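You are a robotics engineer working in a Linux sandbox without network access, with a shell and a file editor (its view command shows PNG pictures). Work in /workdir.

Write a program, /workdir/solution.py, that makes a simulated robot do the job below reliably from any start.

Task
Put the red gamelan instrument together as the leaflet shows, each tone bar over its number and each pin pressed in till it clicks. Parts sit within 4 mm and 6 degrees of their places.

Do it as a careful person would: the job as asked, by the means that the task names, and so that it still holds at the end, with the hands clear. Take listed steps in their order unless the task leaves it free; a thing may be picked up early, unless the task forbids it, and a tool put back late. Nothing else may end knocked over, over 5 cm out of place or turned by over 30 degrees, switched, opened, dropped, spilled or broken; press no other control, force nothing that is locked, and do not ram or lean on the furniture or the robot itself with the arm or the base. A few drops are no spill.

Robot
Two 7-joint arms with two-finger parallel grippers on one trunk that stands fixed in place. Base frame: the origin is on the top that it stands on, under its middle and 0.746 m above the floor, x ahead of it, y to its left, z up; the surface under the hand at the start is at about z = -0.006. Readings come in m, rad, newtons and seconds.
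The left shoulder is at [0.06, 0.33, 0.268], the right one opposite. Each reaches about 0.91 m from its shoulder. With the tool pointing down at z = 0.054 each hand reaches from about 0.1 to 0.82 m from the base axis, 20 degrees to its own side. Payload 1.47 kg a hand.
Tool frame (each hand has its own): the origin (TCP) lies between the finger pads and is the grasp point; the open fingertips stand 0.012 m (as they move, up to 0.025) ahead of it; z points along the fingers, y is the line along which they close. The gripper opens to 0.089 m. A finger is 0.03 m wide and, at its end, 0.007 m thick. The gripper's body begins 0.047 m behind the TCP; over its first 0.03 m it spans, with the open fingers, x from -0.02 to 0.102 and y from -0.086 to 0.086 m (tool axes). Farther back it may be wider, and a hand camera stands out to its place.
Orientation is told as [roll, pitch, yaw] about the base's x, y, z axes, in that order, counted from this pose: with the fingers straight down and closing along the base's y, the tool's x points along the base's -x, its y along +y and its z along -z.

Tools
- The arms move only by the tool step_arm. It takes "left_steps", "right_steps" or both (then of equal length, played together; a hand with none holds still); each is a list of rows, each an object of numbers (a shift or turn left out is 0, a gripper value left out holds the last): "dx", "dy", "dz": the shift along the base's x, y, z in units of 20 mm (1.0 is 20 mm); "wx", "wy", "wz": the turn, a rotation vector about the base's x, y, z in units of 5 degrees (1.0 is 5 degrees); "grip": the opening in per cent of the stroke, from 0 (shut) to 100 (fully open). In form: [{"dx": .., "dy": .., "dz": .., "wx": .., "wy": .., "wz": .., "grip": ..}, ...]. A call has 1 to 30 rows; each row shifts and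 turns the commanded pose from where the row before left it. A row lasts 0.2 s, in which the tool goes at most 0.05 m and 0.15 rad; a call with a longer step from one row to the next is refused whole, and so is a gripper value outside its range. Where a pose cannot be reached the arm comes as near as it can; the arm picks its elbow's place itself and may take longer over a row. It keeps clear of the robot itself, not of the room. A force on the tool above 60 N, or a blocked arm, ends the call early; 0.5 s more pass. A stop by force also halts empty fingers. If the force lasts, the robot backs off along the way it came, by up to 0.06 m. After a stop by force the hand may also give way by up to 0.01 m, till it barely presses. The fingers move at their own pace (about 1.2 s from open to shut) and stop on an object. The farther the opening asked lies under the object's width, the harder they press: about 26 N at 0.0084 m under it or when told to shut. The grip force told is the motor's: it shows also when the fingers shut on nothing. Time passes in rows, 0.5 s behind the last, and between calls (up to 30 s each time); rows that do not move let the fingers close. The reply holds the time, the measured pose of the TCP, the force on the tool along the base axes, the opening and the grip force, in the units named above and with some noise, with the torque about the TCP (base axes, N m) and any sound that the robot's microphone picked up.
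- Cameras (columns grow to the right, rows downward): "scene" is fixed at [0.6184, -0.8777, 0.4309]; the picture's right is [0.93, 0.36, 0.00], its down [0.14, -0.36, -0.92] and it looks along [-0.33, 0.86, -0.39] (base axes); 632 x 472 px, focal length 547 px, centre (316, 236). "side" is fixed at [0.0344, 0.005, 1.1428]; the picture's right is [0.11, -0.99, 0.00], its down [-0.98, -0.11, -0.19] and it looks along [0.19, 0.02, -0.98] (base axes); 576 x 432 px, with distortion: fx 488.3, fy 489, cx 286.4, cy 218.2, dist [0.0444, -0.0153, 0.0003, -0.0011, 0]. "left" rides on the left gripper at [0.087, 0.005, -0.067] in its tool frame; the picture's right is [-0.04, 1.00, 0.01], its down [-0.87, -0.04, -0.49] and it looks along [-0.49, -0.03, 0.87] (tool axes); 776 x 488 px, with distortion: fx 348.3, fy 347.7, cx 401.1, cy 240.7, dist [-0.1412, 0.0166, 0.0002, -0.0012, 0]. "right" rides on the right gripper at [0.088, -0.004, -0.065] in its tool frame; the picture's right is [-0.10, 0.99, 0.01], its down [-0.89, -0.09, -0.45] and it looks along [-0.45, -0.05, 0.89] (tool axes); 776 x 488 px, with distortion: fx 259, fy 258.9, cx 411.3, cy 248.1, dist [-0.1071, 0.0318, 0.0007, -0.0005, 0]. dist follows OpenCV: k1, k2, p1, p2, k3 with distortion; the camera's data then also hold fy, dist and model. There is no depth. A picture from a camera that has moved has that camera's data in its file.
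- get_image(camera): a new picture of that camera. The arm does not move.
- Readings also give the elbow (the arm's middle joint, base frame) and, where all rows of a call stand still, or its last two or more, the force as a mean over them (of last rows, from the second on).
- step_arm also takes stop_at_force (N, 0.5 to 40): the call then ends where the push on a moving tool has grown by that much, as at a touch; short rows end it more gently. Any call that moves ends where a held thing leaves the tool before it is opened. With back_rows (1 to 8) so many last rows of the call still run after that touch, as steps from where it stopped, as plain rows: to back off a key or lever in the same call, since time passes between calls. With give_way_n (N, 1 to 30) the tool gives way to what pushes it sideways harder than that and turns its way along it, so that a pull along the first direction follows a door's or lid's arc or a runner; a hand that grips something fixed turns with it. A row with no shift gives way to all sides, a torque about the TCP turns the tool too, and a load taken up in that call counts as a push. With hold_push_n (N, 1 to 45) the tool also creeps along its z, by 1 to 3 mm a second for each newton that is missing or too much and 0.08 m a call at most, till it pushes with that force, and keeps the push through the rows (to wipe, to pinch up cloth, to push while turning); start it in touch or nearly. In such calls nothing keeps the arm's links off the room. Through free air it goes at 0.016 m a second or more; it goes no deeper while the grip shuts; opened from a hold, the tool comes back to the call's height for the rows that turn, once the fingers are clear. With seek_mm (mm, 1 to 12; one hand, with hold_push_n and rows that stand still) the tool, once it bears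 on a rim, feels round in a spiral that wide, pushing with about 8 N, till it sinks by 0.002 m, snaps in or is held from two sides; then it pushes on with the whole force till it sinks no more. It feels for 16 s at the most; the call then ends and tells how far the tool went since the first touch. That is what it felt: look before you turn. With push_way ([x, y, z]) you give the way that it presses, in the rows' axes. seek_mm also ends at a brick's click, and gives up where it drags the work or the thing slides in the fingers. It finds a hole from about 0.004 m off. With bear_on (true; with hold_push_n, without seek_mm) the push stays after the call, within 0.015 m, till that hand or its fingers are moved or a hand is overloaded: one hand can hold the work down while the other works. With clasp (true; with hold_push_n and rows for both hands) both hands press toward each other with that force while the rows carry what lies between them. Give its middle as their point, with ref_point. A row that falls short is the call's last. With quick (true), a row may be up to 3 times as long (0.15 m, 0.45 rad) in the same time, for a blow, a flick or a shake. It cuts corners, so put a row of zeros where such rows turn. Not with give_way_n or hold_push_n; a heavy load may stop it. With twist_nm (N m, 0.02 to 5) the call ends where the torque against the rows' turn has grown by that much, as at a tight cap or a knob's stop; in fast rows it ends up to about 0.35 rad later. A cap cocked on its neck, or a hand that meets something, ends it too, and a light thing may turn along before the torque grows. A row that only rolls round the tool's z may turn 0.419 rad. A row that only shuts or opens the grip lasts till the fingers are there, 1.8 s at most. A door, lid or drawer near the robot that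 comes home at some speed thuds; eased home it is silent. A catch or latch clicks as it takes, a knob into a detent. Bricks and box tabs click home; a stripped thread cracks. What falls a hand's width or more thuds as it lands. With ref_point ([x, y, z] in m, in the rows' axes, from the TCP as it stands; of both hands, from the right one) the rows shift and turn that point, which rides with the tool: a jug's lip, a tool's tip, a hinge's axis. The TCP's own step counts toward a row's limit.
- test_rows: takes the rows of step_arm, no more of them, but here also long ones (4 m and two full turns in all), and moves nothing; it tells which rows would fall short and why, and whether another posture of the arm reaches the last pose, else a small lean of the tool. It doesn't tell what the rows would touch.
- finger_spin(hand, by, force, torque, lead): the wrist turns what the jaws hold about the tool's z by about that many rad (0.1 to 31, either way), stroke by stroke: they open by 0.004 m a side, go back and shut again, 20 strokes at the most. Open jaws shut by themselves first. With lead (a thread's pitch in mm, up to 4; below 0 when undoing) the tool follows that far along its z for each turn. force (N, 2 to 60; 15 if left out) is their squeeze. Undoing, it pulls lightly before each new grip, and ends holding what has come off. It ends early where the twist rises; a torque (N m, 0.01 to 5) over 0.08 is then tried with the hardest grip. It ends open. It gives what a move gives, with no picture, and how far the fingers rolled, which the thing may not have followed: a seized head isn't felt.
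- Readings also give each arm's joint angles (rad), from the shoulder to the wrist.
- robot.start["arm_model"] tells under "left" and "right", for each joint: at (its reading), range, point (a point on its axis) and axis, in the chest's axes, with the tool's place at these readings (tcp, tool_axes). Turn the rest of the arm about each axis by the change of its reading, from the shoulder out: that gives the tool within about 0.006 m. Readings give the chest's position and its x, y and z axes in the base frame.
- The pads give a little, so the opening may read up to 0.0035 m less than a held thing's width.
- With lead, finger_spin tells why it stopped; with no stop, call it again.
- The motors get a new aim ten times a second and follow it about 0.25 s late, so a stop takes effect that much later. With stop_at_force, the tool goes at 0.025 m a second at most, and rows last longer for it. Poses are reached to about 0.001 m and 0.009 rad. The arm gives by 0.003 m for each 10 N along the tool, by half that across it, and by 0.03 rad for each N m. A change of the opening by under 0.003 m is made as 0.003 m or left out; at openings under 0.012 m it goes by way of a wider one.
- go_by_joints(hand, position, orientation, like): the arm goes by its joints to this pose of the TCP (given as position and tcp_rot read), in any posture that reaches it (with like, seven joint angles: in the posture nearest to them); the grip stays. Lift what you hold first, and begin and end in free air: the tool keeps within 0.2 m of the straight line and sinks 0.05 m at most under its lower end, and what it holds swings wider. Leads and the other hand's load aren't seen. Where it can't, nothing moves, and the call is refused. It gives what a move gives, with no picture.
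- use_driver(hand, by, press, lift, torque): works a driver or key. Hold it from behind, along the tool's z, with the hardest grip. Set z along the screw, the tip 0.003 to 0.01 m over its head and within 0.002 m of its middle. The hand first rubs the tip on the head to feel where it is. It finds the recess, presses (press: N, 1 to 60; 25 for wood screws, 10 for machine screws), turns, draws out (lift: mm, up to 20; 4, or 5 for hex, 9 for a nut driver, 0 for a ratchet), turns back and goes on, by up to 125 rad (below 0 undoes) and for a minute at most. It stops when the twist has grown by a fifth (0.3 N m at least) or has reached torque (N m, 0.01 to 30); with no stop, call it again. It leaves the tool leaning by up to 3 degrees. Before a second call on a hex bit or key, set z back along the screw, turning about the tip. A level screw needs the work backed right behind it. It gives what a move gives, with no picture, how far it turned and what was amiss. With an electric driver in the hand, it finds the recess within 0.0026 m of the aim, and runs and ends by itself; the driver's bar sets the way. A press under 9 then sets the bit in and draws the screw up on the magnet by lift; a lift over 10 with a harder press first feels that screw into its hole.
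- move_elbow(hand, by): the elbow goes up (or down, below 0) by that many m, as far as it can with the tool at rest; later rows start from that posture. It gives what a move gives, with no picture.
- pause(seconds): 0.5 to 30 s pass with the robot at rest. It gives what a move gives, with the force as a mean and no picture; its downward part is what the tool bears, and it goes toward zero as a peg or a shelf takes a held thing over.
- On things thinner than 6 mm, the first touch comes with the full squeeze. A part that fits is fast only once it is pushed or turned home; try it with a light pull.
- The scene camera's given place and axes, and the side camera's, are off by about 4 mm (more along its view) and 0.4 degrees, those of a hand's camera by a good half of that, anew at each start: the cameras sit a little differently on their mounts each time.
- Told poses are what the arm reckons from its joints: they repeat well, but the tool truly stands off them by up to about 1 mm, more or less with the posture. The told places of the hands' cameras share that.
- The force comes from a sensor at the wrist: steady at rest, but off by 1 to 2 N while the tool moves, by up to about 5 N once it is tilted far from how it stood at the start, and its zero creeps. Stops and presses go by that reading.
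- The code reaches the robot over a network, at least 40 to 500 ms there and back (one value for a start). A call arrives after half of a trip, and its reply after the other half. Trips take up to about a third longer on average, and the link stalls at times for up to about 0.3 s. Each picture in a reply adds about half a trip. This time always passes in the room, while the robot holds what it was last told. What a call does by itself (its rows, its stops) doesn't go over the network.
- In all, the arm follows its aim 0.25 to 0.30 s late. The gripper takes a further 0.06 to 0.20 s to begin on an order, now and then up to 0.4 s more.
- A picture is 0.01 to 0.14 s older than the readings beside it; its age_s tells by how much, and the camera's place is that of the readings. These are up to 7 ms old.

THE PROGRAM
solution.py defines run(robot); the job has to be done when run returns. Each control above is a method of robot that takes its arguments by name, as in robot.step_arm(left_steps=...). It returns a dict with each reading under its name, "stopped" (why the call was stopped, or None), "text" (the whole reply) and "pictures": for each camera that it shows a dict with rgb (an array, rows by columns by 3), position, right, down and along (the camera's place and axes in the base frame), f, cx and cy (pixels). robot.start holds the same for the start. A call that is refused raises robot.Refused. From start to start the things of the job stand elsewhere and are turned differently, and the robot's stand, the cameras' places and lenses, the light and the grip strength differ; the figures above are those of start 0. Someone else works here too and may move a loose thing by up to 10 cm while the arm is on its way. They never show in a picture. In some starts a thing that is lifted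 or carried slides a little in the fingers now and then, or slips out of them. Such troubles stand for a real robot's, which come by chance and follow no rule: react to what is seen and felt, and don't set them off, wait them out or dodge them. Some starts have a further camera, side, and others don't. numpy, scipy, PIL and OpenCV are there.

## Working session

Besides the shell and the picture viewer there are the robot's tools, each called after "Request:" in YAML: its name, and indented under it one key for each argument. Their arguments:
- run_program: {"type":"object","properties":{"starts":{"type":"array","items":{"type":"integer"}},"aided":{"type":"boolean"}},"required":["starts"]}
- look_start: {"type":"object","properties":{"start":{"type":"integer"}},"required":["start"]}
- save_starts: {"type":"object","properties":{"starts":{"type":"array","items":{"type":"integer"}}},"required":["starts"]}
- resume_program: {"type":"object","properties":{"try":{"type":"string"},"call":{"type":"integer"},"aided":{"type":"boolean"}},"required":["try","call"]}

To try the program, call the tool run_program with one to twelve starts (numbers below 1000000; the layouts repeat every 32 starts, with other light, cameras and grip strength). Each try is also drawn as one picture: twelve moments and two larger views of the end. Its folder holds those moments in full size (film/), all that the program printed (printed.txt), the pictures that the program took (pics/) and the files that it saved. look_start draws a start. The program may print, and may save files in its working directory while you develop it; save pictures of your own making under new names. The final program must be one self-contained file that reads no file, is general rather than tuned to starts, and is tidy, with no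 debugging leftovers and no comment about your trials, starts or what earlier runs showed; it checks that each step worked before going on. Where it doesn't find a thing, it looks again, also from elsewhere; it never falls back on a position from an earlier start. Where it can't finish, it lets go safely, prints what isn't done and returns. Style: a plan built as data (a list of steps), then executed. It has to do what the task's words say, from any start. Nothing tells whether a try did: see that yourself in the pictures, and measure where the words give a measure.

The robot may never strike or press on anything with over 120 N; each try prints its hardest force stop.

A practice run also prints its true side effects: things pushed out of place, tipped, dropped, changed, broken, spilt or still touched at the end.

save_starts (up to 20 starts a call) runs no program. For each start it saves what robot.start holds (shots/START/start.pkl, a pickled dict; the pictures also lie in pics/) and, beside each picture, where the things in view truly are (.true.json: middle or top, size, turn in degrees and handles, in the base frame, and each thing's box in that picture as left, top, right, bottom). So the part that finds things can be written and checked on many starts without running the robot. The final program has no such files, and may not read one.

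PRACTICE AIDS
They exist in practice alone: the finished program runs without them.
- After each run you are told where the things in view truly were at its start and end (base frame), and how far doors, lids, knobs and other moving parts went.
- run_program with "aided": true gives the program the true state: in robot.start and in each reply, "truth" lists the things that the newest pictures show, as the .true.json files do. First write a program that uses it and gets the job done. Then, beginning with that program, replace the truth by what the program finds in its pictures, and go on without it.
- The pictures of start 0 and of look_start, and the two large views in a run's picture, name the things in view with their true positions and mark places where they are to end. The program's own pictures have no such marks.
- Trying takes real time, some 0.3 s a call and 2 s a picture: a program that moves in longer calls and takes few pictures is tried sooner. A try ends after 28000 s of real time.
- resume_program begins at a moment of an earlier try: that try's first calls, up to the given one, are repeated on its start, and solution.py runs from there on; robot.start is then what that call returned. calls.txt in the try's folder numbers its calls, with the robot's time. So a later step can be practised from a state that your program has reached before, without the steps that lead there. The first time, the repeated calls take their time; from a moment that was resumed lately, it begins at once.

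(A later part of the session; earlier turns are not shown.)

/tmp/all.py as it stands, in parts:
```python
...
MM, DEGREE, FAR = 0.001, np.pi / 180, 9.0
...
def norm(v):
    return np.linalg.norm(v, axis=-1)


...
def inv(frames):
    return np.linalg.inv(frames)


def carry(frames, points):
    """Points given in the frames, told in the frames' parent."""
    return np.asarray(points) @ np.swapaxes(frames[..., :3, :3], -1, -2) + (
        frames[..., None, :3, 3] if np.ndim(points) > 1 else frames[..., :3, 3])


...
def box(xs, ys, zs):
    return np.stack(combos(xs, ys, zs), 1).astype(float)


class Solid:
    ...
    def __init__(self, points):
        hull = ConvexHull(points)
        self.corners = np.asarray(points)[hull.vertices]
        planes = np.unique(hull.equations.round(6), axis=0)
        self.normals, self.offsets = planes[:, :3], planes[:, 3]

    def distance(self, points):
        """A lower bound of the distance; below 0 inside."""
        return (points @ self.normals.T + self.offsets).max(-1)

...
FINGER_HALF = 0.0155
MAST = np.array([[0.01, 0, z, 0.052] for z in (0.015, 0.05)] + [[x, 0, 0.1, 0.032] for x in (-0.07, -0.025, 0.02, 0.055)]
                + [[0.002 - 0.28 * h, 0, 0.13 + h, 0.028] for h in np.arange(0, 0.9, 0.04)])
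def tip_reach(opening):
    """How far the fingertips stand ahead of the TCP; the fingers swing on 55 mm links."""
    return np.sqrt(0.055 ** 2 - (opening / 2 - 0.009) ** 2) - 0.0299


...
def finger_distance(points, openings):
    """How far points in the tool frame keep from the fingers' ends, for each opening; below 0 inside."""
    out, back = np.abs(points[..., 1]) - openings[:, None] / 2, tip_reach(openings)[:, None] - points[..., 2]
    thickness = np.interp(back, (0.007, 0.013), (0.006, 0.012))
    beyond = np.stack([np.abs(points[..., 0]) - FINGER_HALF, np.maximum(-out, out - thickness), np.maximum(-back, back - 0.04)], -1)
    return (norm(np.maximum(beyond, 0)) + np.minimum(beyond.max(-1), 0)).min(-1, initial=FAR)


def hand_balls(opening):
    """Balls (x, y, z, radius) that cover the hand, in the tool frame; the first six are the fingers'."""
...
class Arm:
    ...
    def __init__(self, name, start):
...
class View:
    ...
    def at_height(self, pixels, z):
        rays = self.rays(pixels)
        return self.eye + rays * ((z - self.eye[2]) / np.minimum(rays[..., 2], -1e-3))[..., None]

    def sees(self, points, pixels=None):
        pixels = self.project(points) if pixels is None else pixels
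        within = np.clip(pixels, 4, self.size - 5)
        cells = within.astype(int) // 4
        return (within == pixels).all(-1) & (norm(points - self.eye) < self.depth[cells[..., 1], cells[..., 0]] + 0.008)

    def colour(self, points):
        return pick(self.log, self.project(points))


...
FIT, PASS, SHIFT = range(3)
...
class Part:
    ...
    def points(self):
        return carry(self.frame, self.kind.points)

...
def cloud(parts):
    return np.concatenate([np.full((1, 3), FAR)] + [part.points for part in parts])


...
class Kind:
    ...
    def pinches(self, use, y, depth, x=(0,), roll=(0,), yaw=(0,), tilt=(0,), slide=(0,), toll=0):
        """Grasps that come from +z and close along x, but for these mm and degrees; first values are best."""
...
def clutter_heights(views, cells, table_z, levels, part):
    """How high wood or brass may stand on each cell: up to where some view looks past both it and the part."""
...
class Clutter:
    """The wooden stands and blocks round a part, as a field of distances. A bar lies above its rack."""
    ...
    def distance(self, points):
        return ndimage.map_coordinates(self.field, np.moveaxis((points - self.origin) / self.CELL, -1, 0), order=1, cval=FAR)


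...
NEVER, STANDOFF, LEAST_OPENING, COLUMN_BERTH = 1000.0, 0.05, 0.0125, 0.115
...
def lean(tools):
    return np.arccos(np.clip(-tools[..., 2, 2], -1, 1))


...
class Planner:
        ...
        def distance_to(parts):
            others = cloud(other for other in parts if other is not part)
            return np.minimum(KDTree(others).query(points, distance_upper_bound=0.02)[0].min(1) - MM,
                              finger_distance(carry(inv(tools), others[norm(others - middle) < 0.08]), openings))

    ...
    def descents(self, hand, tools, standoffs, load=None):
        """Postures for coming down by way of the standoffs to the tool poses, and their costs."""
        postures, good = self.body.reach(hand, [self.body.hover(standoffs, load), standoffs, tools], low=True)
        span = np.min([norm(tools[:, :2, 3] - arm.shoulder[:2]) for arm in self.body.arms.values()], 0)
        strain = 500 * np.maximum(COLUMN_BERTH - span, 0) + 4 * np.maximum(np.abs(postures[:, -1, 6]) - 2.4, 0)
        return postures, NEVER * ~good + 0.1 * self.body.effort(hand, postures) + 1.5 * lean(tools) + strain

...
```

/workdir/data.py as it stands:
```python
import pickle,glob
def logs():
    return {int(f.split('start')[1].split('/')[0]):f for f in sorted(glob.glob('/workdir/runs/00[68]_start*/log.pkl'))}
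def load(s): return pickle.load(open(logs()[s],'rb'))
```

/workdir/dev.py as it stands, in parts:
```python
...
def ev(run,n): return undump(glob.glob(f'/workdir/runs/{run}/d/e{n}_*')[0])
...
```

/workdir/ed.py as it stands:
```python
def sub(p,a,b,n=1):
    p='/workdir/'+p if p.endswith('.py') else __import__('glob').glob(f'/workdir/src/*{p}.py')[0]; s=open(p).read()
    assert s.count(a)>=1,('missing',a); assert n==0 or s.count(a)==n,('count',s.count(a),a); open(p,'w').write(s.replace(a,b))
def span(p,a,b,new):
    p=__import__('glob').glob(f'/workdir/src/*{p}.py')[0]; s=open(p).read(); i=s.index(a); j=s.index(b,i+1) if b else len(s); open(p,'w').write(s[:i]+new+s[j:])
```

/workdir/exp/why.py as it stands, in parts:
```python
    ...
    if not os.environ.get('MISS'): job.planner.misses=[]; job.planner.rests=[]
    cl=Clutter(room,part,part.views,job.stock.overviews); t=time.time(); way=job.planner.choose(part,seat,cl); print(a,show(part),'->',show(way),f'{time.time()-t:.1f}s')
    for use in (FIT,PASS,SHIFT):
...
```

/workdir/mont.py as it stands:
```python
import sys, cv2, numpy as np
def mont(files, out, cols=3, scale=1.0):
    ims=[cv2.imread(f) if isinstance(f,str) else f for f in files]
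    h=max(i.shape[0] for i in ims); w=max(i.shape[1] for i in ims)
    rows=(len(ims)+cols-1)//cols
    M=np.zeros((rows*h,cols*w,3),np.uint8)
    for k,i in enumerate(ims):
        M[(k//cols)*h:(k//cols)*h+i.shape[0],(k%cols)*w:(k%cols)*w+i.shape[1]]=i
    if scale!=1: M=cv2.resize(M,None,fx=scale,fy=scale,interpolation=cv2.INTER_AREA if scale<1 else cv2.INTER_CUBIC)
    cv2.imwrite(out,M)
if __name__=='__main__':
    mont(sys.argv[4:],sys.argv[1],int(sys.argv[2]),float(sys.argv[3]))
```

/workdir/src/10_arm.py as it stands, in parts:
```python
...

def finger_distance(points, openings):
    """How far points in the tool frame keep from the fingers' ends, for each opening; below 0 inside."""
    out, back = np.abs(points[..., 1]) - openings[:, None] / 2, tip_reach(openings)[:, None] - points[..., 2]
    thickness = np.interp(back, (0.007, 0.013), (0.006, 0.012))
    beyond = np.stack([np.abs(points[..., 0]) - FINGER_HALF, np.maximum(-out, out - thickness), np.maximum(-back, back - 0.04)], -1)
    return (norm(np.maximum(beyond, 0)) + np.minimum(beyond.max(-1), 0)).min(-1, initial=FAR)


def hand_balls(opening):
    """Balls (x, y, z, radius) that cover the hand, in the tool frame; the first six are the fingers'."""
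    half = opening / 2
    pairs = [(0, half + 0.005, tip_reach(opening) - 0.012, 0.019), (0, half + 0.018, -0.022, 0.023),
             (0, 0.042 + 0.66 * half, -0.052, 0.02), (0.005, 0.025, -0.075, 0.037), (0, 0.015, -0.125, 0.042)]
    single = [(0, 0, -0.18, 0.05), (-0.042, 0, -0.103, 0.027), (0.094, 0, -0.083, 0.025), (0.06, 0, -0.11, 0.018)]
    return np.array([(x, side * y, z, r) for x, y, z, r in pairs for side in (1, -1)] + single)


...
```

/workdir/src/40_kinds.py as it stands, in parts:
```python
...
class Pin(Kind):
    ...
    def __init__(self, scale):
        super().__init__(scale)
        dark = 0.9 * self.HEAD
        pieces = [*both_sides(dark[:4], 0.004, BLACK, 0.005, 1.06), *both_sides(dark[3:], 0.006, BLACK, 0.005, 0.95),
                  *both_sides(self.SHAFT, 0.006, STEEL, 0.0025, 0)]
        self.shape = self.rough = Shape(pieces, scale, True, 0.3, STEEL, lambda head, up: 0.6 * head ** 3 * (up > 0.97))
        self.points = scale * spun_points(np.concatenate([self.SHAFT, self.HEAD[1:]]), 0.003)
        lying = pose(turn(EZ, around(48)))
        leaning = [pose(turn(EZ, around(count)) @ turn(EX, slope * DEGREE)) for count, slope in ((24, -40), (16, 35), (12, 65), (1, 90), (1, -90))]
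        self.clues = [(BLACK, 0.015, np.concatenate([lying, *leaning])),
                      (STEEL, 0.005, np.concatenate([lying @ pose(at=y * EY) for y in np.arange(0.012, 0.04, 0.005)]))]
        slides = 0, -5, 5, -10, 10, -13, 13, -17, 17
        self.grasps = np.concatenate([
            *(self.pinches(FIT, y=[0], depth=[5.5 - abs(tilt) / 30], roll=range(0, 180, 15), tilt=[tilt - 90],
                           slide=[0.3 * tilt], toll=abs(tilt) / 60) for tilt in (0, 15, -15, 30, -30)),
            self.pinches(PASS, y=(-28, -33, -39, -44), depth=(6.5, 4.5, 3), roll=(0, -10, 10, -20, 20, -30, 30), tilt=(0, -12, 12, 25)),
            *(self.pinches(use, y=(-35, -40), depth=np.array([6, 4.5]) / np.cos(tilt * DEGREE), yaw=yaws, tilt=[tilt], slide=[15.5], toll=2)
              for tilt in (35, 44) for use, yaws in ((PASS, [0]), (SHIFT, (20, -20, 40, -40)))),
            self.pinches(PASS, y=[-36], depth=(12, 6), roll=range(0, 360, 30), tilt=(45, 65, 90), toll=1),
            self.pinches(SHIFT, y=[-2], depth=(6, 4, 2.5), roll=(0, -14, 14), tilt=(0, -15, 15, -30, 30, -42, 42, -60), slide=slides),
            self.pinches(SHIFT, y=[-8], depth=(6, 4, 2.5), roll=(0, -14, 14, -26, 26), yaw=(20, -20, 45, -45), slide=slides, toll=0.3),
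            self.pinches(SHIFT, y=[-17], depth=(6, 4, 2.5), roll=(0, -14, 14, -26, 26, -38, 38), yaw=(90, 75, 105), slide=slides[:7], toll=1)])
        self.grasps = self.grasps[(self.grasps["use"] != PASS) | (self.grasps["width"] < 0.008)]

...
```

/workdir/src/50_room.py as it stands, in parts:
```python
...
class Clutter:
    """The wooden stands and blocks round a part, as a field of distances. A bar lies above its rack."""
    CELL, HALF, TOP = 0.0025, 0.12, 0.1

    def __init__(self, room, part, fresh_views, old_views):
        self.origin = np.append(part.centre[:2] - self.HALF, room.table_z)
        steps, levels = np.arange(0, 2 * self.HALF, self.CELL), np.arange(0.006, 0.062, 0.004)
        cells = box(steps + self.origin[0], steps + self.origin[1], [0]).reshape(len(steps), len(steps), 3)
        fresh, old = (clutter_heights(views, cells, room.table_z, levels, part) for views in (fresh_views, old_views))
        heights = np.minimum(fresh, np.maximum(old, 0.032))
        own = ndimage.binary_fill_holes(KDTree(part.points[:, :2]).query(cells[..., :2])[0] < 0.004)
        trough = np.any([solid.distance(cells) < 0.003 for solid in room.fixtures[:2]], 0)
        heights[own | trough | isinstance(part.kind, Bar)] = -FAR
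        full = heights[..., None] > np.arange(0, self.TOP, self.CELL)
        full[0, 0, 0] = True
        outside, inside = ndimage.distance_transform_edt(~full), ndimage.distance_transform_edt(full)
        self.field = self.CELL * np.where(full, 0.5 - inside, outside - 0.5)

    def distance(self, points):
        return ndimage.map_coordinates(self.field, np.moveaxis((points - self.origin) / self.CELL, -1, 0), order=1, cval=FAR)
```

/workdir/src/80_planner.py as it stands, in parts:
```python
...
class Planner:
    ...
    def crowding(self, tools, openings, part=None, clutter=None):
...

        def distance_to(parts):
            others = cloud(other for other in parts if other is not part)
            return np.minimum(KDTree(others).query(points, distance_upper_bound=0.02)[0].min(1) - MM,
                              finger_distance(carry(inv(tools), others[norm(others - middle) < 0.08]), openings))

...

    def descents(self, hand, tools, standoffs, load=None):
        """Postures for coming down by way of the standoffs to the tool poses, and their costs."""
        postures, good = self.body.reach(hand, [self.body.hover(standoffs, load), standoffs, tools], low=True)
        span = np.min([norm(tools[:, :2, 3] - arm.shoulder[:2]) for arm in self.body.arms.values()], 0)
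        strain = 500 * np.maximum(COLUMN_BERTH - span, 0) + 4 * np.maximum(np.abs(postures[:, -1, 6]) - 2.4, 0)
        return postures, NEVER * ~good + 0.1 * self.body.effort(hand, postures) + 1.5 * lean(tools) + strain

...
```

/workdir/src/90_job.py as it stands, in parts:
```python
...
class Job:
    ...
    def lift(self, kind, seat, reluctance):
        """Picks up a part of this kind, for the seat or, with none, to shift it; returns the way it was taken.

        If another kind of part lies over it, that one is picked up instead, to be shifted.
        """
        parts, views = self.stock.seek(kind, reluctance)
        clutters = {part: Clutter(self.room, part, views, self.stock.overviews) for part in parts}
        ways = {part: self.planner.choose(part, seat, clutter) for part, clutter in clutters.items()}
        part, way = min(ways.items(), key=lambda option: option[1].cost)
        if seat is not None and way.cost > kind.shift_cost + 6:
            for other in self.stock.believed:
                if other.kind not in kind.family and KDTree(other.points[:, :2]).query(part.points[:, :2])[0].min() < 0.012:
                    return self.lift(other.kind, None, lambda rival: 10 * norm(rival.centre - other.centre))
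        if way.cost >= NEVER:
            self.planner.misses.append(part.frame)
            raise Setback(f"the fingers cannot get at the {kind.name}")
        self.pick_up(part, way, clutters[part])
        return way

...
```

View /workdir/v/a.png

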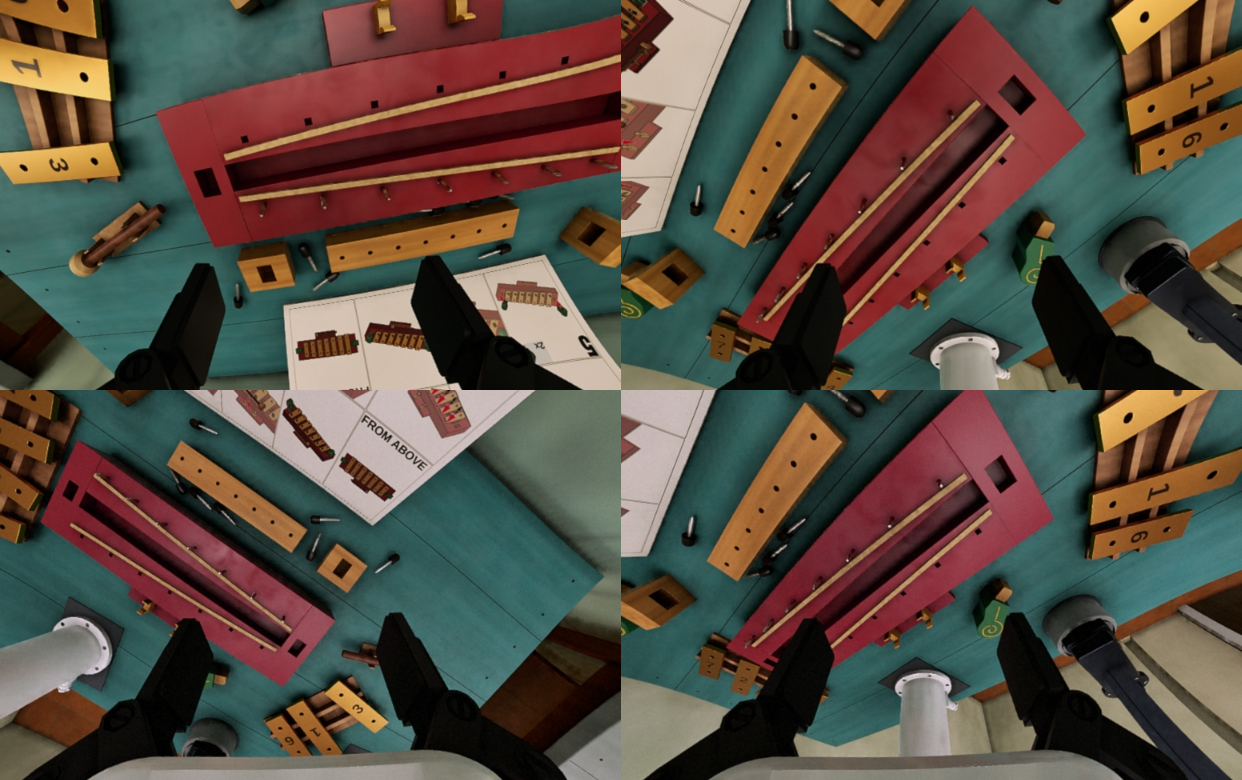

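```bash
cd /workdir && cat > /tmp/t.py <<'E'
from dev import *
c=ev('020_start5',91); job=c['job']; room=job.room
v=job.stock.overviews
O=[v for v in job.stock.overviews if v.sees(np.array([[0.47,0.3,0.02],[0.45,0.05,0.02]])).all()]
for px in ((265/.8,268/.8),(595/.8,235/.8)):
    p=O[0].at_height(np.array(px),0.025); print(p); V=[v for v in job.stock.overviews if v.sees(p+box((-.02,.02),(-.02,.02),[0])).all()]
    for z in np.arange(0.018,0.04,0.002):
        P=box(np.arange(-.04,.04,0.001)+p[0],np.arange(-.04,.04,0.001)+p[1],[room.table_z+z])
        C=np.array([v.colour(P)[:,0] for v in V]); print(round(z*1e3),np.corrcoef(np.exp(C)).mean().round(3),end='; ')
    print(len(V))
E
./py /tmp/t.py
```

```text
[ 0.446 -0.036  0.025]
18 0.607; 20 0.694; 22 0.783; 24 0.871; 26 0.948; 28 0.978; 30 0.932; 32 0.837; 34 0.729; 36 0.623; 38 0.523; 8
[0.546 0.415 0.025]
18 0.195; 20 0.191; 22 0.185; 24 0.179; 26 0.18; 28 0.189; 30 0.2; 32 0.212; 34 0.235; 36 0.266; 38 0.291; 6
```

```bash
cd /workdir && cat > /tmp/e.py <<'E'
from ed import *
span('arm','def finger_distance(','def hand_balls(','''def finger_clearance(points, openings):
    """How far the fingers' ends keep from points in the tool frame, and how far short they would land on them."""
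    out, back = np.abs(points[..., 1]) - openings[:, None] / 2, tip_reach(openings)[:, None] - points[..., 2]
    thickness = np.interp(back, (0.007, 0.013), (0.006, 0.012))
    beyond = np.stack([np.abs(points[..., 0]) - FINGER_HALF, np.maximum(-out, out - thickness), np.maximum(-back, back - 0.04)], -1)
    short = (back - out * (out > 0.006)).max(-1, where=beyond.max(-1) < -MM, initial=0)
    return norm(np.maximum(beyond, 0)).min(-1, initial=FAR), short


''')
span('planner','        def distance_to(parts):','    def descents(','''        def clearance(parts):
            others = cloud(other for other in parts if other is not part)
            gap, short = finger_clearance(carry(inv(tools), others[norm(others - middle) < 0.09]), openings)
            return np.minimum(gap, np.maximum(KDTree(others).query(points, distance_upper_bound=0.02)[0].min(1) - MM, 0)), short

        arms = self.body.arms.values()
        solids = [solid for solid in self.room.fixtures + sum((arm.foot for arm in arms), []) if solid.distance(middle) < 0.14]
        balls = [ball for ball in np.concatenate([MAST] + [arm.column for arm in arms]) if norm(ball[:3] - middle) < 0.16]
        (seated, loose), shorts = zip(clearance(self.room.seated), clearance(self.stock.believed))
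        fixed = np.min([seated] + [solid.distance(points).min(1) for solid in solids]
                       + [norm(points - ball[:3]).min(1) - ball[3] for ball in balls], 0)
        wood = clutter.distance(points).min(1) if clutter else FAR
        floor = points[..., 2].min(1) - self.room.table_z
        return (NEVER * ((fixed < -MM) | (floor < 0.3 * MM)) + 4 * np.exp(-np.maximum(fixed, -MM) / 0.002)
                + 5 * np.exp(-loose / 0.0015) + (np.minimum(np.maximum(*shorts), 0.014) / 0.003) ** 2
                + np.interp(wood / MM, (-12, -6, -3, 0, 3, 10), (20, 11, 4, 1.5, 0.5, 0)))

''')
sub('room','''    def __init__(self, room, part, fresh_views, old_views):''','''    def __init__(self, room, part, views):''')
sub('room','''np.arange(0.006, 0.062, 0.004)''','''np.linspace(0.006, 0.025 * room.scale, 6)''')
sub('room','''        fresh, old = (clutter_heights(views, cells, room.table_z, levels, part) for views in (fresh_views, old_views))
        heights = np.minimum(fresh, np.maximum(old, 0.032))
''','''        heights = clutter_heights(views, cells, room.table_z, levels, part)
''')
sub('room','0.0025, 0.12, 0.1','0.0025, 0.12, 0.06')
sub('job','Clutter(self.room, part, views, self.stock.overviews)','Clutter(self.room, part, views)')
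E
PYTHONPATH=. python3 /tmp/e.py; cat ed.py; sed -i 's/part.views,job.stock.overviews)/part.views)/' exp/why.py;  ./py exp/why.py 020_start5:92 93 94
```

```text
def sub(p,a,b,n=1):
    p='/workdir/'+p if p.endswith('.py') else __import__('glob').glob(f'/workdir/src/*{p}.py')[0]; s=open(p).read()
    assert s.count(a)>=1,('missing',a); assert n==0 or s.count(a)==n,('count',s.count(a),a); open(p,'w').write(s.replace(a,b))
def span(p,a,b,new):
    p=__import__('glob').glob(f'/workdir/src/*{p}.py')[0]; s=open(p).read(); i=s.index(a); j=s.index(b,i+1) if b else len(s); open(p,'w').write(s[:i]+new+s[j:])
020_start5:92 <pin [436.367 175.552   4.963] 0.90> -> Way(13.7 left use 2 c 2.7 w 49 o 61) 3.1sTraceback (most recent call last):
  File "/workdir/exp/why.py", line 14, in <module>
    for w in job.planner.pickups(part,use,cl)[:1]: print('    ',show(w),breakdown(job,part,w,cl))
                                                                        ~~~~~~~~~^^^^^^^^^^^^^^^
  File "/workdir/exp/why.py", line 7, in breakdown
    return f"seated {d(room.seated)*1e3:.1f} fix {min(s.distance(P).min() for s in room.fixtures)*1e3:.1f} foot {min(s.distance(P).min() for a in job.body.arms.values() for s in a.foot)*1e3:.1f} loose {d(job.stock.believed)*1e3:.1f} clut {cl.distance(P).min()*1e3:.1f} floor {(P[:,2].min()-room.table_z)*1e3:.1f} lean {np.degrees(lean(T))[0]:.0f}"
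                     ~^^^^^^^^^^^^^
  File "/workdir/exp/why.py", line 6, in <lambda>
    d=lambda parts:min([min(KDTree(o.points).query(P)[0].min()-MM,finger_distance(carry(inv(T),o.points),np.array([way.opening]))[0]) for o in parts if o is not part]+[1])
                                                                  ^^^^^^^^^^^^^^^
NameError: name 'finger_distance' is not defined. Did you mean: 'finger_clearance'?
```

View /workdir/v/a.png

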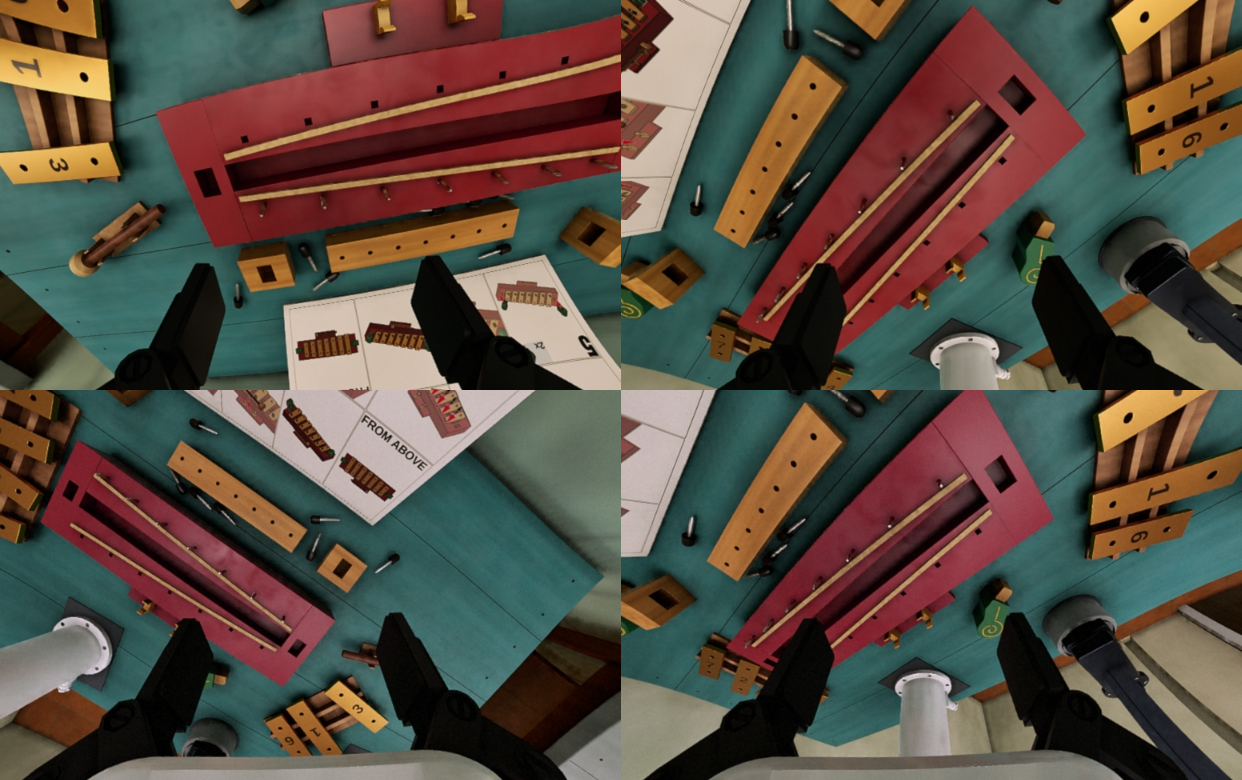

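```bash
cd /workdir && cat > /tmp/e.py <<'E'
from ed import *
sub('exp/why.py',"finger_distance(carry(inv(T),o.points),np.array([way.opening]))[0]","np.subtract(*finger_clearance(carry(inv(T),o.points),np.array([way.opening])))[0]")
sub('exp/why.py','lean {np.degrees(lean(T))[0]:.0f}"','lean {np.degrees(lean(T))[0]:.0f} y {way.grasp[\'tool\'][:3,1].round(2)} x {carry(inv(T[0]),part.frame[:3,3])[0]*1e3:.0f}"')
sub('kinds','yaw=(90, 75, 105), slide=slides[:7]','yaw=(90, 82, 98, 74, 106, 64, 116), slide=slides[:7]')
E
PYTHONPATH=. python3 /tmp/e.py;  ./py exp/why.py 020_start5:92 93 94
```

```text
020_start5:92 <pin [436.367 175.552   4.963] 0.90> -> Way(13.6 left use 2 c 2.7 w 49 o 61) 3.9s
     Way(15.8 left use 1 c 1.4 w 5 o 12) seated 0.8 fix 4.8 foot 240.0 loose 34.3 clut -6.0 floor 2.0 lean 10 y [ 0.98  0.   -0.17] x 43
     Way(8.1 left use 2 c 2.7 w 49 o 61) seated 23.5 fix 4.6 foot 268.8 loose 1.2 clut -0.6 floor 3.7 lean 26 y [ 0.13 -0.99 -0.06] x 15
93 <pin [439.195 225.286   4.963] 0.87> -> Way(20.7 right use 2 c 2.2 w 49 o 61) 3.9s
     Way(30.5 left use 1 c 0.9 w 5 o 12) seated 1.5 fix 5.0 foot 246.7 loose -9.5 clut -6.7 floor 2.0 lean 10 y [ 0.98  0.   -0.17] x 28
     Way(15.2 right use 2 c 2.2 w 49 o 61) seated 9.3 fix 6.7 foot 181.2 loose -7.7 clut 0.8 floor 7.1 lean 0 y [-0.14  0.99  0.  ] x -7
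94 <pin [445.195 274.903   4.963] 0.80> -> Way(19.3 left use 1 c 0.5 w 5 o 12) 3.4s
     Way(18.0 left use 1 c 0.5 w 5 o 12) seated 0.5 fix 2.3 foot 259.6 loose 33.4 clut -8.0 floor 0.7 lean 0 y [-1. -0.  0.] x -43
     Way(16.2 left use 2 c 1.9 w 49 o 61) seated 6.7 fix 8.2 foot 247.9 loose -7.7 clut -1.0 floor 7.0 lean 0 y [-0.28  0.96  0.  ] x -5
```

View /workdir/v/a.png

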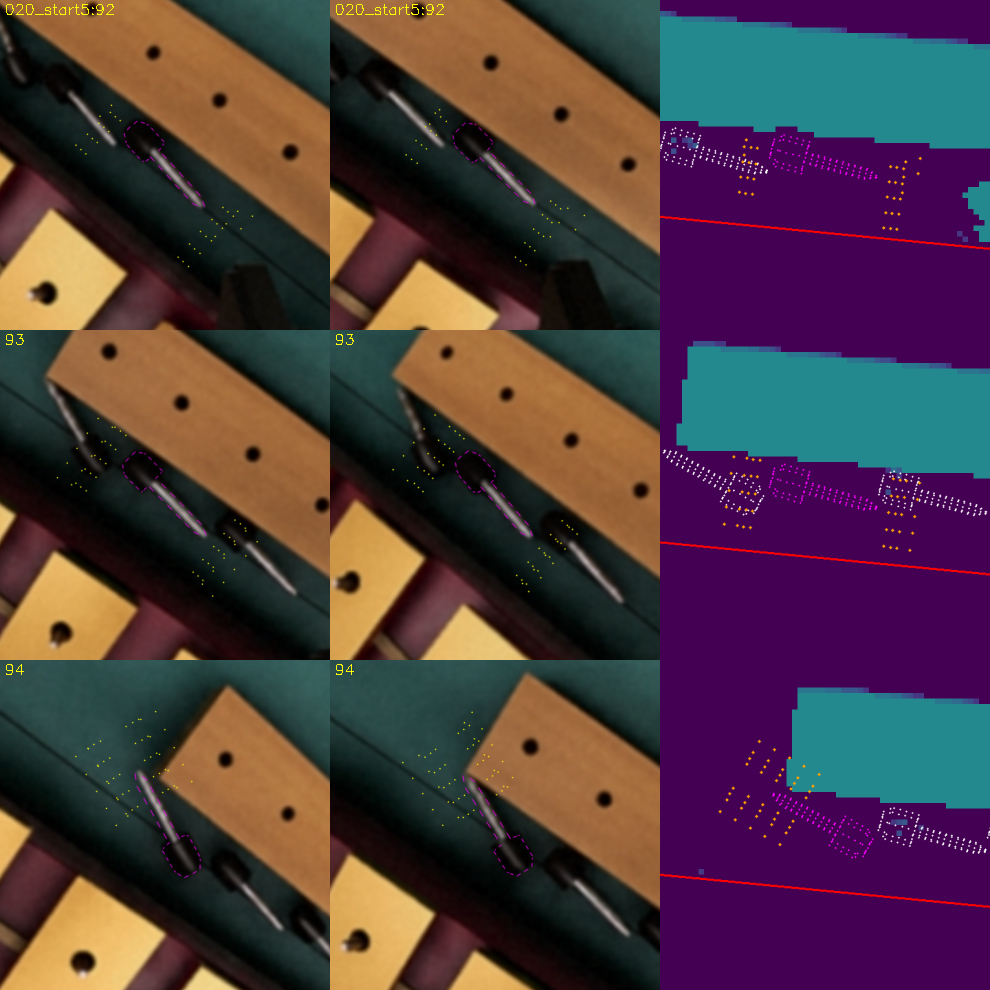

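```bash
cd /workdir && cat > /tmp/e.py <<'E'
from ed import *
sub('kinds','''            self.pinches(SHIFT, y=[-17], depth=(6, 4, 2.5), roll=(0, -14, 14, -26, 26, -38, 38), yaw=(90, 82, 98, 74, 106, 64, 116), slide=slides[:7], toll=1)])
''','''            endwise[(np.abs(ends[..., 0]) < FINGER_HALF + np.array([-0.0015, 0.001])).all(1)]])
''')
sub('kinds','''        slides = 0, -5, 5, -10, 10, -13, 13, -17, 17
''','''        slides, rolls = (0, -5, 5, -10, 10, -13, 13, -17, 17), (0, -14, 14, -26, 26, -38, 38)
        endwise = self.pinches(SHIFT, y=[-17], depth=(6, 4.5, 3), roll=rolls, yaw=(90, 82, 98, 75, 105), slide=slides, toll=1)
        ends = carry(inv(endwise["tool"]), scale * box([0], (self.SHAFT[0, 1], 0), [0]))
''')
sub('kinds','depth=(6, 4, 2.5), roll=(0, -14, 14), tilt','depth=(6, 4, 2.5), roll=rolls[:3], tilt')
sub('kinds','roll=(0, -14, 14, -26, 26), yaw=(20','roll=rolls[:5], yaw=(20')
E
PYTHONPATH=. python3 /tmp/e.py;  ./py exp/why.py 020_start5:92 018_start12:118 018_start24:94 018_start0:125 126; grep -n "slipped" runs/0{15,16,18,20}*/log.txt | cut -c1-150
```

```text
020_start5:92 <pin [436.367 175.552   4.963] 0.90> -> Way(14.0 left use 2 c 2.6 w 49 o 61) 3.5s
     Way(15.8 left use 1 c 1.4 w 5 o 12) seated 0.8 fix 4.8 foot 240.0 loose 34.3 clut -6.0 floor 2.0 lean 10 y [ 0.98  0.   -0.17] x 43
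     Way(8.5 left use 2 c 2.6 w 49 o 61) seated 23.5 fix 4.4 foot 268.6 loose 0.8 clut -0.4 floor 3.3 lean 26 y [ 0.13 -0.99 -0.06] x 15
018_start12:118 <pin [395.947 162.277   6.267] 0.93> -> Way(8.0 right use 2 c 1.3 w 47 o 59) 3.1s
     Way(10.6 left use 1 c 0.5 w 5 o 12) seated 1.6 fix 1.7 foot 195.8 loose 240.9 clut -4.6 floor 2.5 lean 0 y [1. 0. 0.] x 26
     Way(2.5 right use 2 c 1.3 w 47 o 59) seated 6.8 fix 7.4 foot 139.5 loose 236.6 clut 1.6 floor 3.4 lean 0 y [0. 1. 0.] x -5
018_start24:94 <pin [158.247 309.624   3.014] 0.94> -> Way(10.5 left use 2 c 2.8 w 15 o 21) 1.4s
     Way(5.0 left use 2 c 2.8 w 15 o 21) seated 3.9 fix 4.2 foot 12.0 loose 345.5 clut 16.5 floor 2.3 lean 35 y [-0.77  0.64 -0.  ] x -9
018_start0:125 <pin [419.399  46.381  13.337] 0.79> -> Way(28.2 left use 2 c 1.7 w 15 o 27) 1.3s
     Way(22.7 left use 2 c 1.7 w 15 o 27) seated 4.7 fix 7.2 foot 258.1 loose 4.6 clut -16.0 floor 1.5 lean 11 y [ 0.97  0.   -0.24] x -16
126 <pin [416.395  50.593   2.468] 0.74> -> Way(10.0 left use 2 c 1.3 w 53 o 65) 2.0s
     Way(4.5 left use 2 c 1.3 w 53 o 65) seated 0.6 fix 0.7 foot 225.3 loose 13.4 clut 8.0 floor 4.0 lean 0 y [0.26 0.97 0.  ] x -1
runs/018_start0/log.txt:114:[117 252s] !! pick_up e23 the tone bar 2 slipped
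runs/018_start0/log.txt:115:[117 252s] !! carry_out e19 the tone bar 2 slipped
runs/018_start0/log.txt:506:[462 920s] !! pick_up e92 the pin slipped
runs/018_start0/log.txt:507:[462 920s] !! carry_out e85 the pin slipped
runs/018_start0/log.txt:638:[583 1170s] !! hand_over e116 the pin slipped
runs/018_start0/log.txt:639:[583 1170s] !! carry_out e108 the pin slipped
runs/018_start12/log.txt:1150:[1034 1739s] !! pick_up e173 the pin slipped
runs/018_start12/log.txt:1151:[1034 1739s] !! carry_out e170 the pin slipped
runs/018_start12/log.txt:1660:[1634 2611s] !! pick_up e255 the tone bar 6 slipped
runs/018_start12/log.txt:1661:[1634 2611s] !! carry_out e251 the tone bar 6 slipped
runs/020_start4/log.txt:581:[528 1180s] !! set_down e102 the pin slipped
runs/020_start4/log.txt:582:[528 1180s] !! carry_out e98 the pin slipped
```

View /workdir/v/a.png

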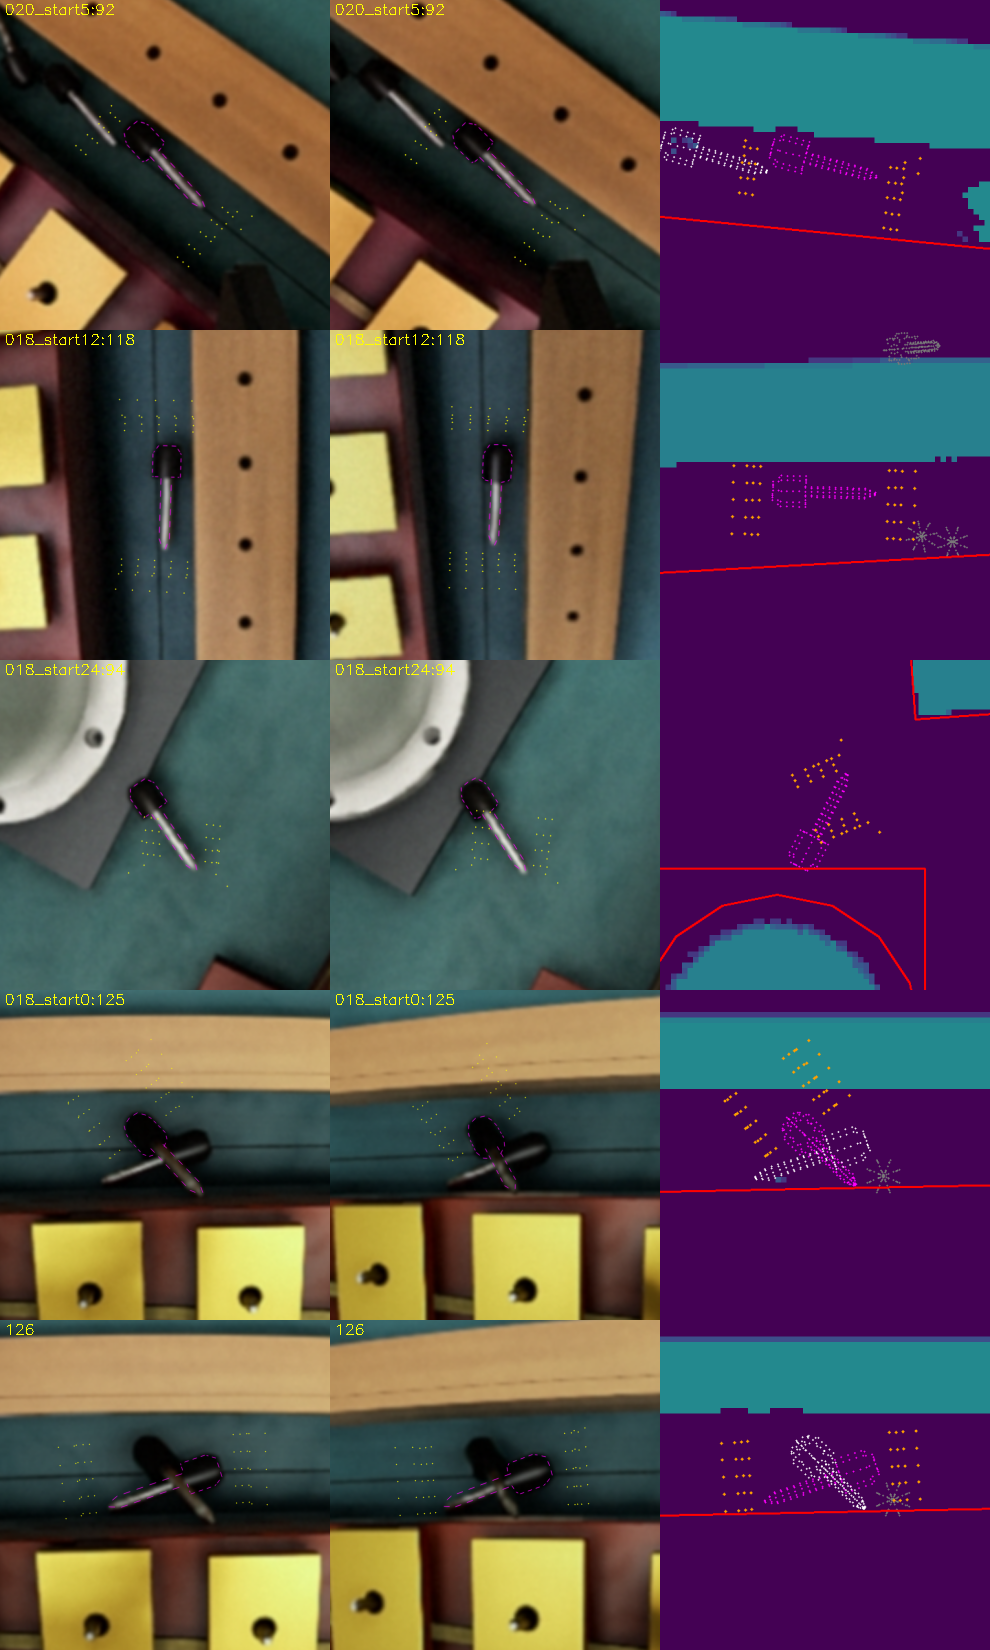

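```bash
cd /workdir && grep -n "e126\|e127 " runs/018_start0/log.txt | head -3; ./evl 018_start0 640 860 170 | head -50; ./lg 020_start4 516 531 170
```

```text
700:[638 1272s] choose e126 <pin [416.5  50.2   2.5] 0.74> -> Way(14.1 right use 2 c 1.6 w 53 o 59) (2.1s)
701:[638 1272s] >> pick_up e127 <pin [416.5  50.2   2.5] 0.74> Way(14.1 right use 2 c 1.6 w 53 o 59)
[650 1303s] >> set_down e128 right
[662 1326s] take_stock e129 pin 0.07 ->
[662 1326s] take_stock e130 pin 0.2 -> <pin [113 266 2.5] 0.36> <pin [113 79 14] 0.35>
[670 1341s] take_stock e131 pin 0.07 -> <pin [410 -24 25] 0.44>
[670 1341s] take_stock e132 pin 0.2 -> <pin [403 -33 20 ] 0.53> <pin [403 114 20] 0.38> <pin [397 78 20] 0.38> <pin [412 -25 22] 0.36>
[677 1352s] take_stock e133 pin 0.07 -> <pin [401 -25 22] 0.41>
[684 1363s] take_stock e134 pin 0.07 -> <pin [743 256 22] 0.41> <pin [752 323 22] 0.40>
[690 1371s] take_stock e135 pin 0.07 ->
[696 1378s] take_stock e136 pin 0.07 -> <pin [735 244 62] 0.43> <pin [751 326 24] 0.37> <pin [749 256 22] 0.36> <pin [741 271 2.5] 0.35>
[702 1386s] take_stock e137 pin 0.07 -> <pin [401 114 18] 0.38> <pin [398 81 17] 0.37>
[709 1395s] take_stock e138 pin 0.07 ->
[743 1442s] take_stock e139 pin -> <pin [457 165 55] 0.50> <pin [403 -39 18] 0.43> <pin [403 -62 22] 0.42> <pin [108 87 2.5] 0.42> <pin [588 280 31] 0.41> <pin [408 91 25
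[750 1462s] take_stock e140 pin 0.07 -> <pin [402 174 18] 0.40> <pin [402 193 18] 0.39>
[757 1472s] take_stock e141 pin 0.07 -> <pin [406 -36 19] 0.38> <pin [407 -61 22] 0.38> <pin [407 -1.9 13] 0.36>
[763 1481s] take_stock e142 pin 0.07 ->
[770 1491s] take_stock e143 pin 0.07 -> <pin [107 67 2.5] 0.42>
[778 1503s] take_stock e144 pin 0.07 -> <pin [407 117 20] 0.49> <pin [400 138 22] 0.41> <pin [402 189 16] 0.38> <pin [465 163 19] 0.36>
[784 1511s] take_stock e145 pin 0.07 -> <pin [400 128 22] 0.49> <pin [402 115 22] 0.49> <pin [404 93 22] 0.39>
[792 1522s] take_stock e146 pin 0.07 ->
[827 1566s] take_stock e147 pin -> <pin [742 345 20] 0.46> <pin [20 395 13] 0.40> <pin [737 428 19] 0.40> <pin [109 87 2.5] 0.38> <pin [-3.4 304 2.5] 0.38> <pin [410 -54 
[833 1585s] take_stock e148 pin 0.07 ->
[839 1593s] take_stock e149 pin 0.07 -> <pin [753 392 29] 0.35> <pin [752 454 22] 0.35>
[847 1606s] take_stock e150 pin 0.07 ->
[853 1614s] take_stock e151 pin 0.07 -> <pin [-14 337 24] 0.39>
[860 1625s] take_stock e152 pin 0.07 -> <pin [109 86 2.5] 0.39>
[516 1150s] l st [-16.6 -65.6 -12.1] p [389.6 -57.7 175.8] F [-0.2 0. 0.3] w 56.8
[517 1150s] take_stock e99 pin 0.07 -> <pin [437.2 42. 6.6] 0.90> <pin [412.8 -19.7 20.7] 0.44> (1.2s)
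[517 1150s] choose e100 <pin [437.2 42. 6.6] 0.90> -> Way(14.0 left use 2 c 1.8 w 51 o 63) (3.1s)
[517 1150s] >> pick_up e101 <pin [437.2 42. 6.6] 0.90> Way(14.0 left use 2 c 1.8 w 51 o 63)
[518 1157s] l st [0. 0. 9.7] p [390. -57.6 185.2] F [-0.2 -0.1 0.2] w 56.8
[519 1159s] l go p [432.3 40.9 185.8] F [-0.1 -0.1 0. ] w 56.8
[520 1160s] l st [0 0 0] p [432.5 41. 185.5] F [0. -0.2 0.1] w 62.8
[521 1166s] l st [-0.3 -0.3 -110.4] sf=6.0 p [432.2 40.6 75.7] F [0.1 -0.1 0.2] w 62.8
[523 1170s] l st [0. 0.1 -50.6] sf=4.0 p [432.5 40.4 25.3] F [0. -0.1 0.1] w 62.8
[524 1172s] l st [0 0 0] p [432.4 40.5 25.3] F [-0.2 -0.1 0.4] w 50.8
[525 1174s] l st [0. 0. 30.] sf=40 p [432.3 40.7 54.9] F [0. -0.1 -0.1] w 50.8
[526 1176s] l st [0. 0. 130.6] p [432.3 40.8 185.8] F [0. 0.1 -0.1] w 50.8
[526 1176s] >> set_down e102 left
[527 1178s] r go p [216. -485.6 560. ] F [0.7 0.2 -0.2] w 14.8
[528 1180s] l go p [260.2 -75.8 186.6] F [-4.6 -2.3 0.4] w 17.9 stopped: stopped (left hand): the held thing left the tool; the commanded pose is now the measured one hea
[528 1180s] !! set_down e102 the pin slipped
[528 1180s] !! carry_out e98 the pin slipped
[529 1182s] l st [0 0 0] p [268.1 -72.2 186.4] F [-0.1 -0.1 0.2] w 0.0
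[529 1182s] >> carry_out e103 press in the pin of tone bar 7
[530 1184s] r go p [250.8 -439.9 359.9] F [0.6 0.2 0.1] w 14.8
[531 1186s] l go p [217.3 -3.1 203.9] F [0. -0.5 0.4] w 0.0
```

```bash
cd /workdir && ./lg 018_start0 639 657 190; ./evl 018_start0 950 1500 150 | grep -v "take_stock" | head -40; ./py exp/tk.py 018_start0:124 129 143 172
```

```text
[639 1279s] l st [0. 0. 9.3] p [355.3 -16.7 189.3] F [-2.8 -0.5 -1.7] w 14.9
[640 1281s] l go p [364.7 336.8 385.7] F [-1.7 0.7 -0.6] w 14.9
[641 1283s] l go p [216. 485.6 560. ] F [-2.3 0. 0.5] w 14.9
[642 1285s] r go p [409.4 -391.5 499.7] F [0.1 0.4 0.1] w 0.0
[643 1287s] r go p [425.7 52.3 185.2] F [-0.3 0.2 0. ] w 0.0
[644 1289s] r st [0 0 0] p [427. 51.8 185.9] F [-0.4 0.3 0.3] w 58.3
[645 1294s] r st [-0.3 -0.2 -117.5] sf=6.0 p [426.8 51.6 68.3] F [0.1 0.4 0.2] w 58.3
[647 1298s] r st [-0.1 -0. -49.9] sf=4.0 p [426.8 51.5 18.6] F [0. 0.3 0.3] w 58.3
[648 1299s] r st [0 0 0] p [427.5 51.4 19. ] F [1.4 0.6 0.3] w 16.4
[649 1301s] r st [0. 0. 30.] sf=40 p [427.4 51.8 49.3] F [3.3 0.6 -1.3] w 16.4
[650 1303s] r st [0. 0. 137.4] p [426.1 51.9 186.7] F [0. 0.4 -0.2] w 15.5
[650 1303s] >> set_down e128 right
[651 1306s] r go p [119.1 75. 186.3] F [0.1 0.3 0.1] w 15.5
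[652 1313s] r st [0.9 0. -156.7] sf=6.0 p [120.6 74.6 30. ] F [0.1 0.4 0. ] w 15.5
[653 1315s] r st [-0.6 0.4 -50.4] sf=3 p [120.2 75.3 18.4] F [-0.1 0.4 0.8] w 15.5 TOUCH
[654 1316s] r st [0 0 0] p [120.2 75.2 18.3] F [-0.1 0.2 0.4] w 25.7
[655 1318s] r st [0. 0. 30.] sf=20 p [119.5 75.5 48.4] F [-0.2 0.2 0. ] w 25.7
[656 1320s] r st [0. 0. 138.3] p [120.1 75. 186.9] F [-0.2 0.4 0.3] w 25.7
[657 1322s] r go p [173.6 153.5 178.3] F [-0.4 -0.7 0.7] w 25.7
[1021 1871s] choose e173 <pin [111 73 17 ] 0.55> -> Way(2.1 right use 1 c 0.1 w 5 o 17)
[1029 1891s] >> hand_over e175 right
[1030 1891s] REFUSED go_by_joints {'hand': 'right', 'position': [0.3828911008693072, 0.05967324705602111, 0.20767228784281194], 'like': [0.72959070896
[1030 1891s] !! hand_over e175 go_by_joints was refused: it found no way there; nothing moved
[1030 1891s] !! carry_out e164 go_by_joints was refused: it found no way there; nothing moved
[1031 1893s] >> set_down e176 right
[1037 1910s] >> carry_out e177 press in the pin of b 6
[1056 1938s] REFUSED go_by_joints {'hand': 'right', 'position': [0.21570226795379413, -0.48564609977421724, 0.5599999711890515], 'like': [-0.785447424
[1220 2204s] choose e199 <pin [751 280 24] 0.48> -> Way(1000 None )
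[1220 2204s] !! carry_out e177 the fingers cannot get at the pin
[1220 2204s] >> carry_out e200 press in the pin of b 6
[1421 2536s] choose e226 <pin [140 -100 18 ] 0.49> -> Way(2.2 right use 1 c 0.1 w 5 o 17)
[1429 2556s] >> hand_over e228 right
[1436 2574s] >> insert e229 left press in the pin of b 6
[1440 2585s] follow_trough -> [-1. -0.3 0.5 0. 0. -0.1]
[1440 2585s] seen_near -> [0.3 0.6 -0. -0. 0. 0.2]
[1446 2596s] >> press left press in the pin of b 6
[1457 2612s] >> carry_out e230 press in the pin of b 7
018_start0:124 true [416.  51.   2.] 90 -159.0
    <pin [419.86  46.57  13.42] 0.78> [ 0.   -0.63  0.78] [0.69 0.86 0.97 0.97 0.76 0.7  0.95 0.96 0.97 0.97 0.65 0.75]
    <pin [416.91  49.62   2.47] 0.77> [ 0. -0.  1.] [0.34 0.57 0.92 0.96 0.78 0.71 0.72 0.93 0.94 0.96 0.9  0.89]
    <pin [414.31  22.79   2.47] 0.40> [0. 0. 1.] [0.42 0.34 0.46 0.46 0.2  0.42 0.69 0.68 0.75 0.84 0.82 0.8 ]
129 true [98. 76. 21.] 162 -93.0
    <pin [108.24  74.48  15.77] 0.48> [ 0.   -0.63  0.78] [0.88 0.91 0.97 0.96 0.03 0.09 0.95 0.96 0.42 0.55 0.45 0.48]
143 true [98. 76. 21.] 162 -93.0
    <pin [111.48  74.34  18.5 ] 0.66> [ 0.   -0.79  0.61] [0.85 0.76 0.97 0.97 0.33 0.78 0.96 0.93 0.87 0.66 0.74 0.85]
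172 true [98. 76. 21.] 162 -93.0
    <pin [111.18  73.6   17.87] 0.57> [ 0.   -0.77  0.63] [0.85 0.82 0.97 0.97 0.19 0.51 0.93 0.94 0.61 0.41 0.84 0.85]
```

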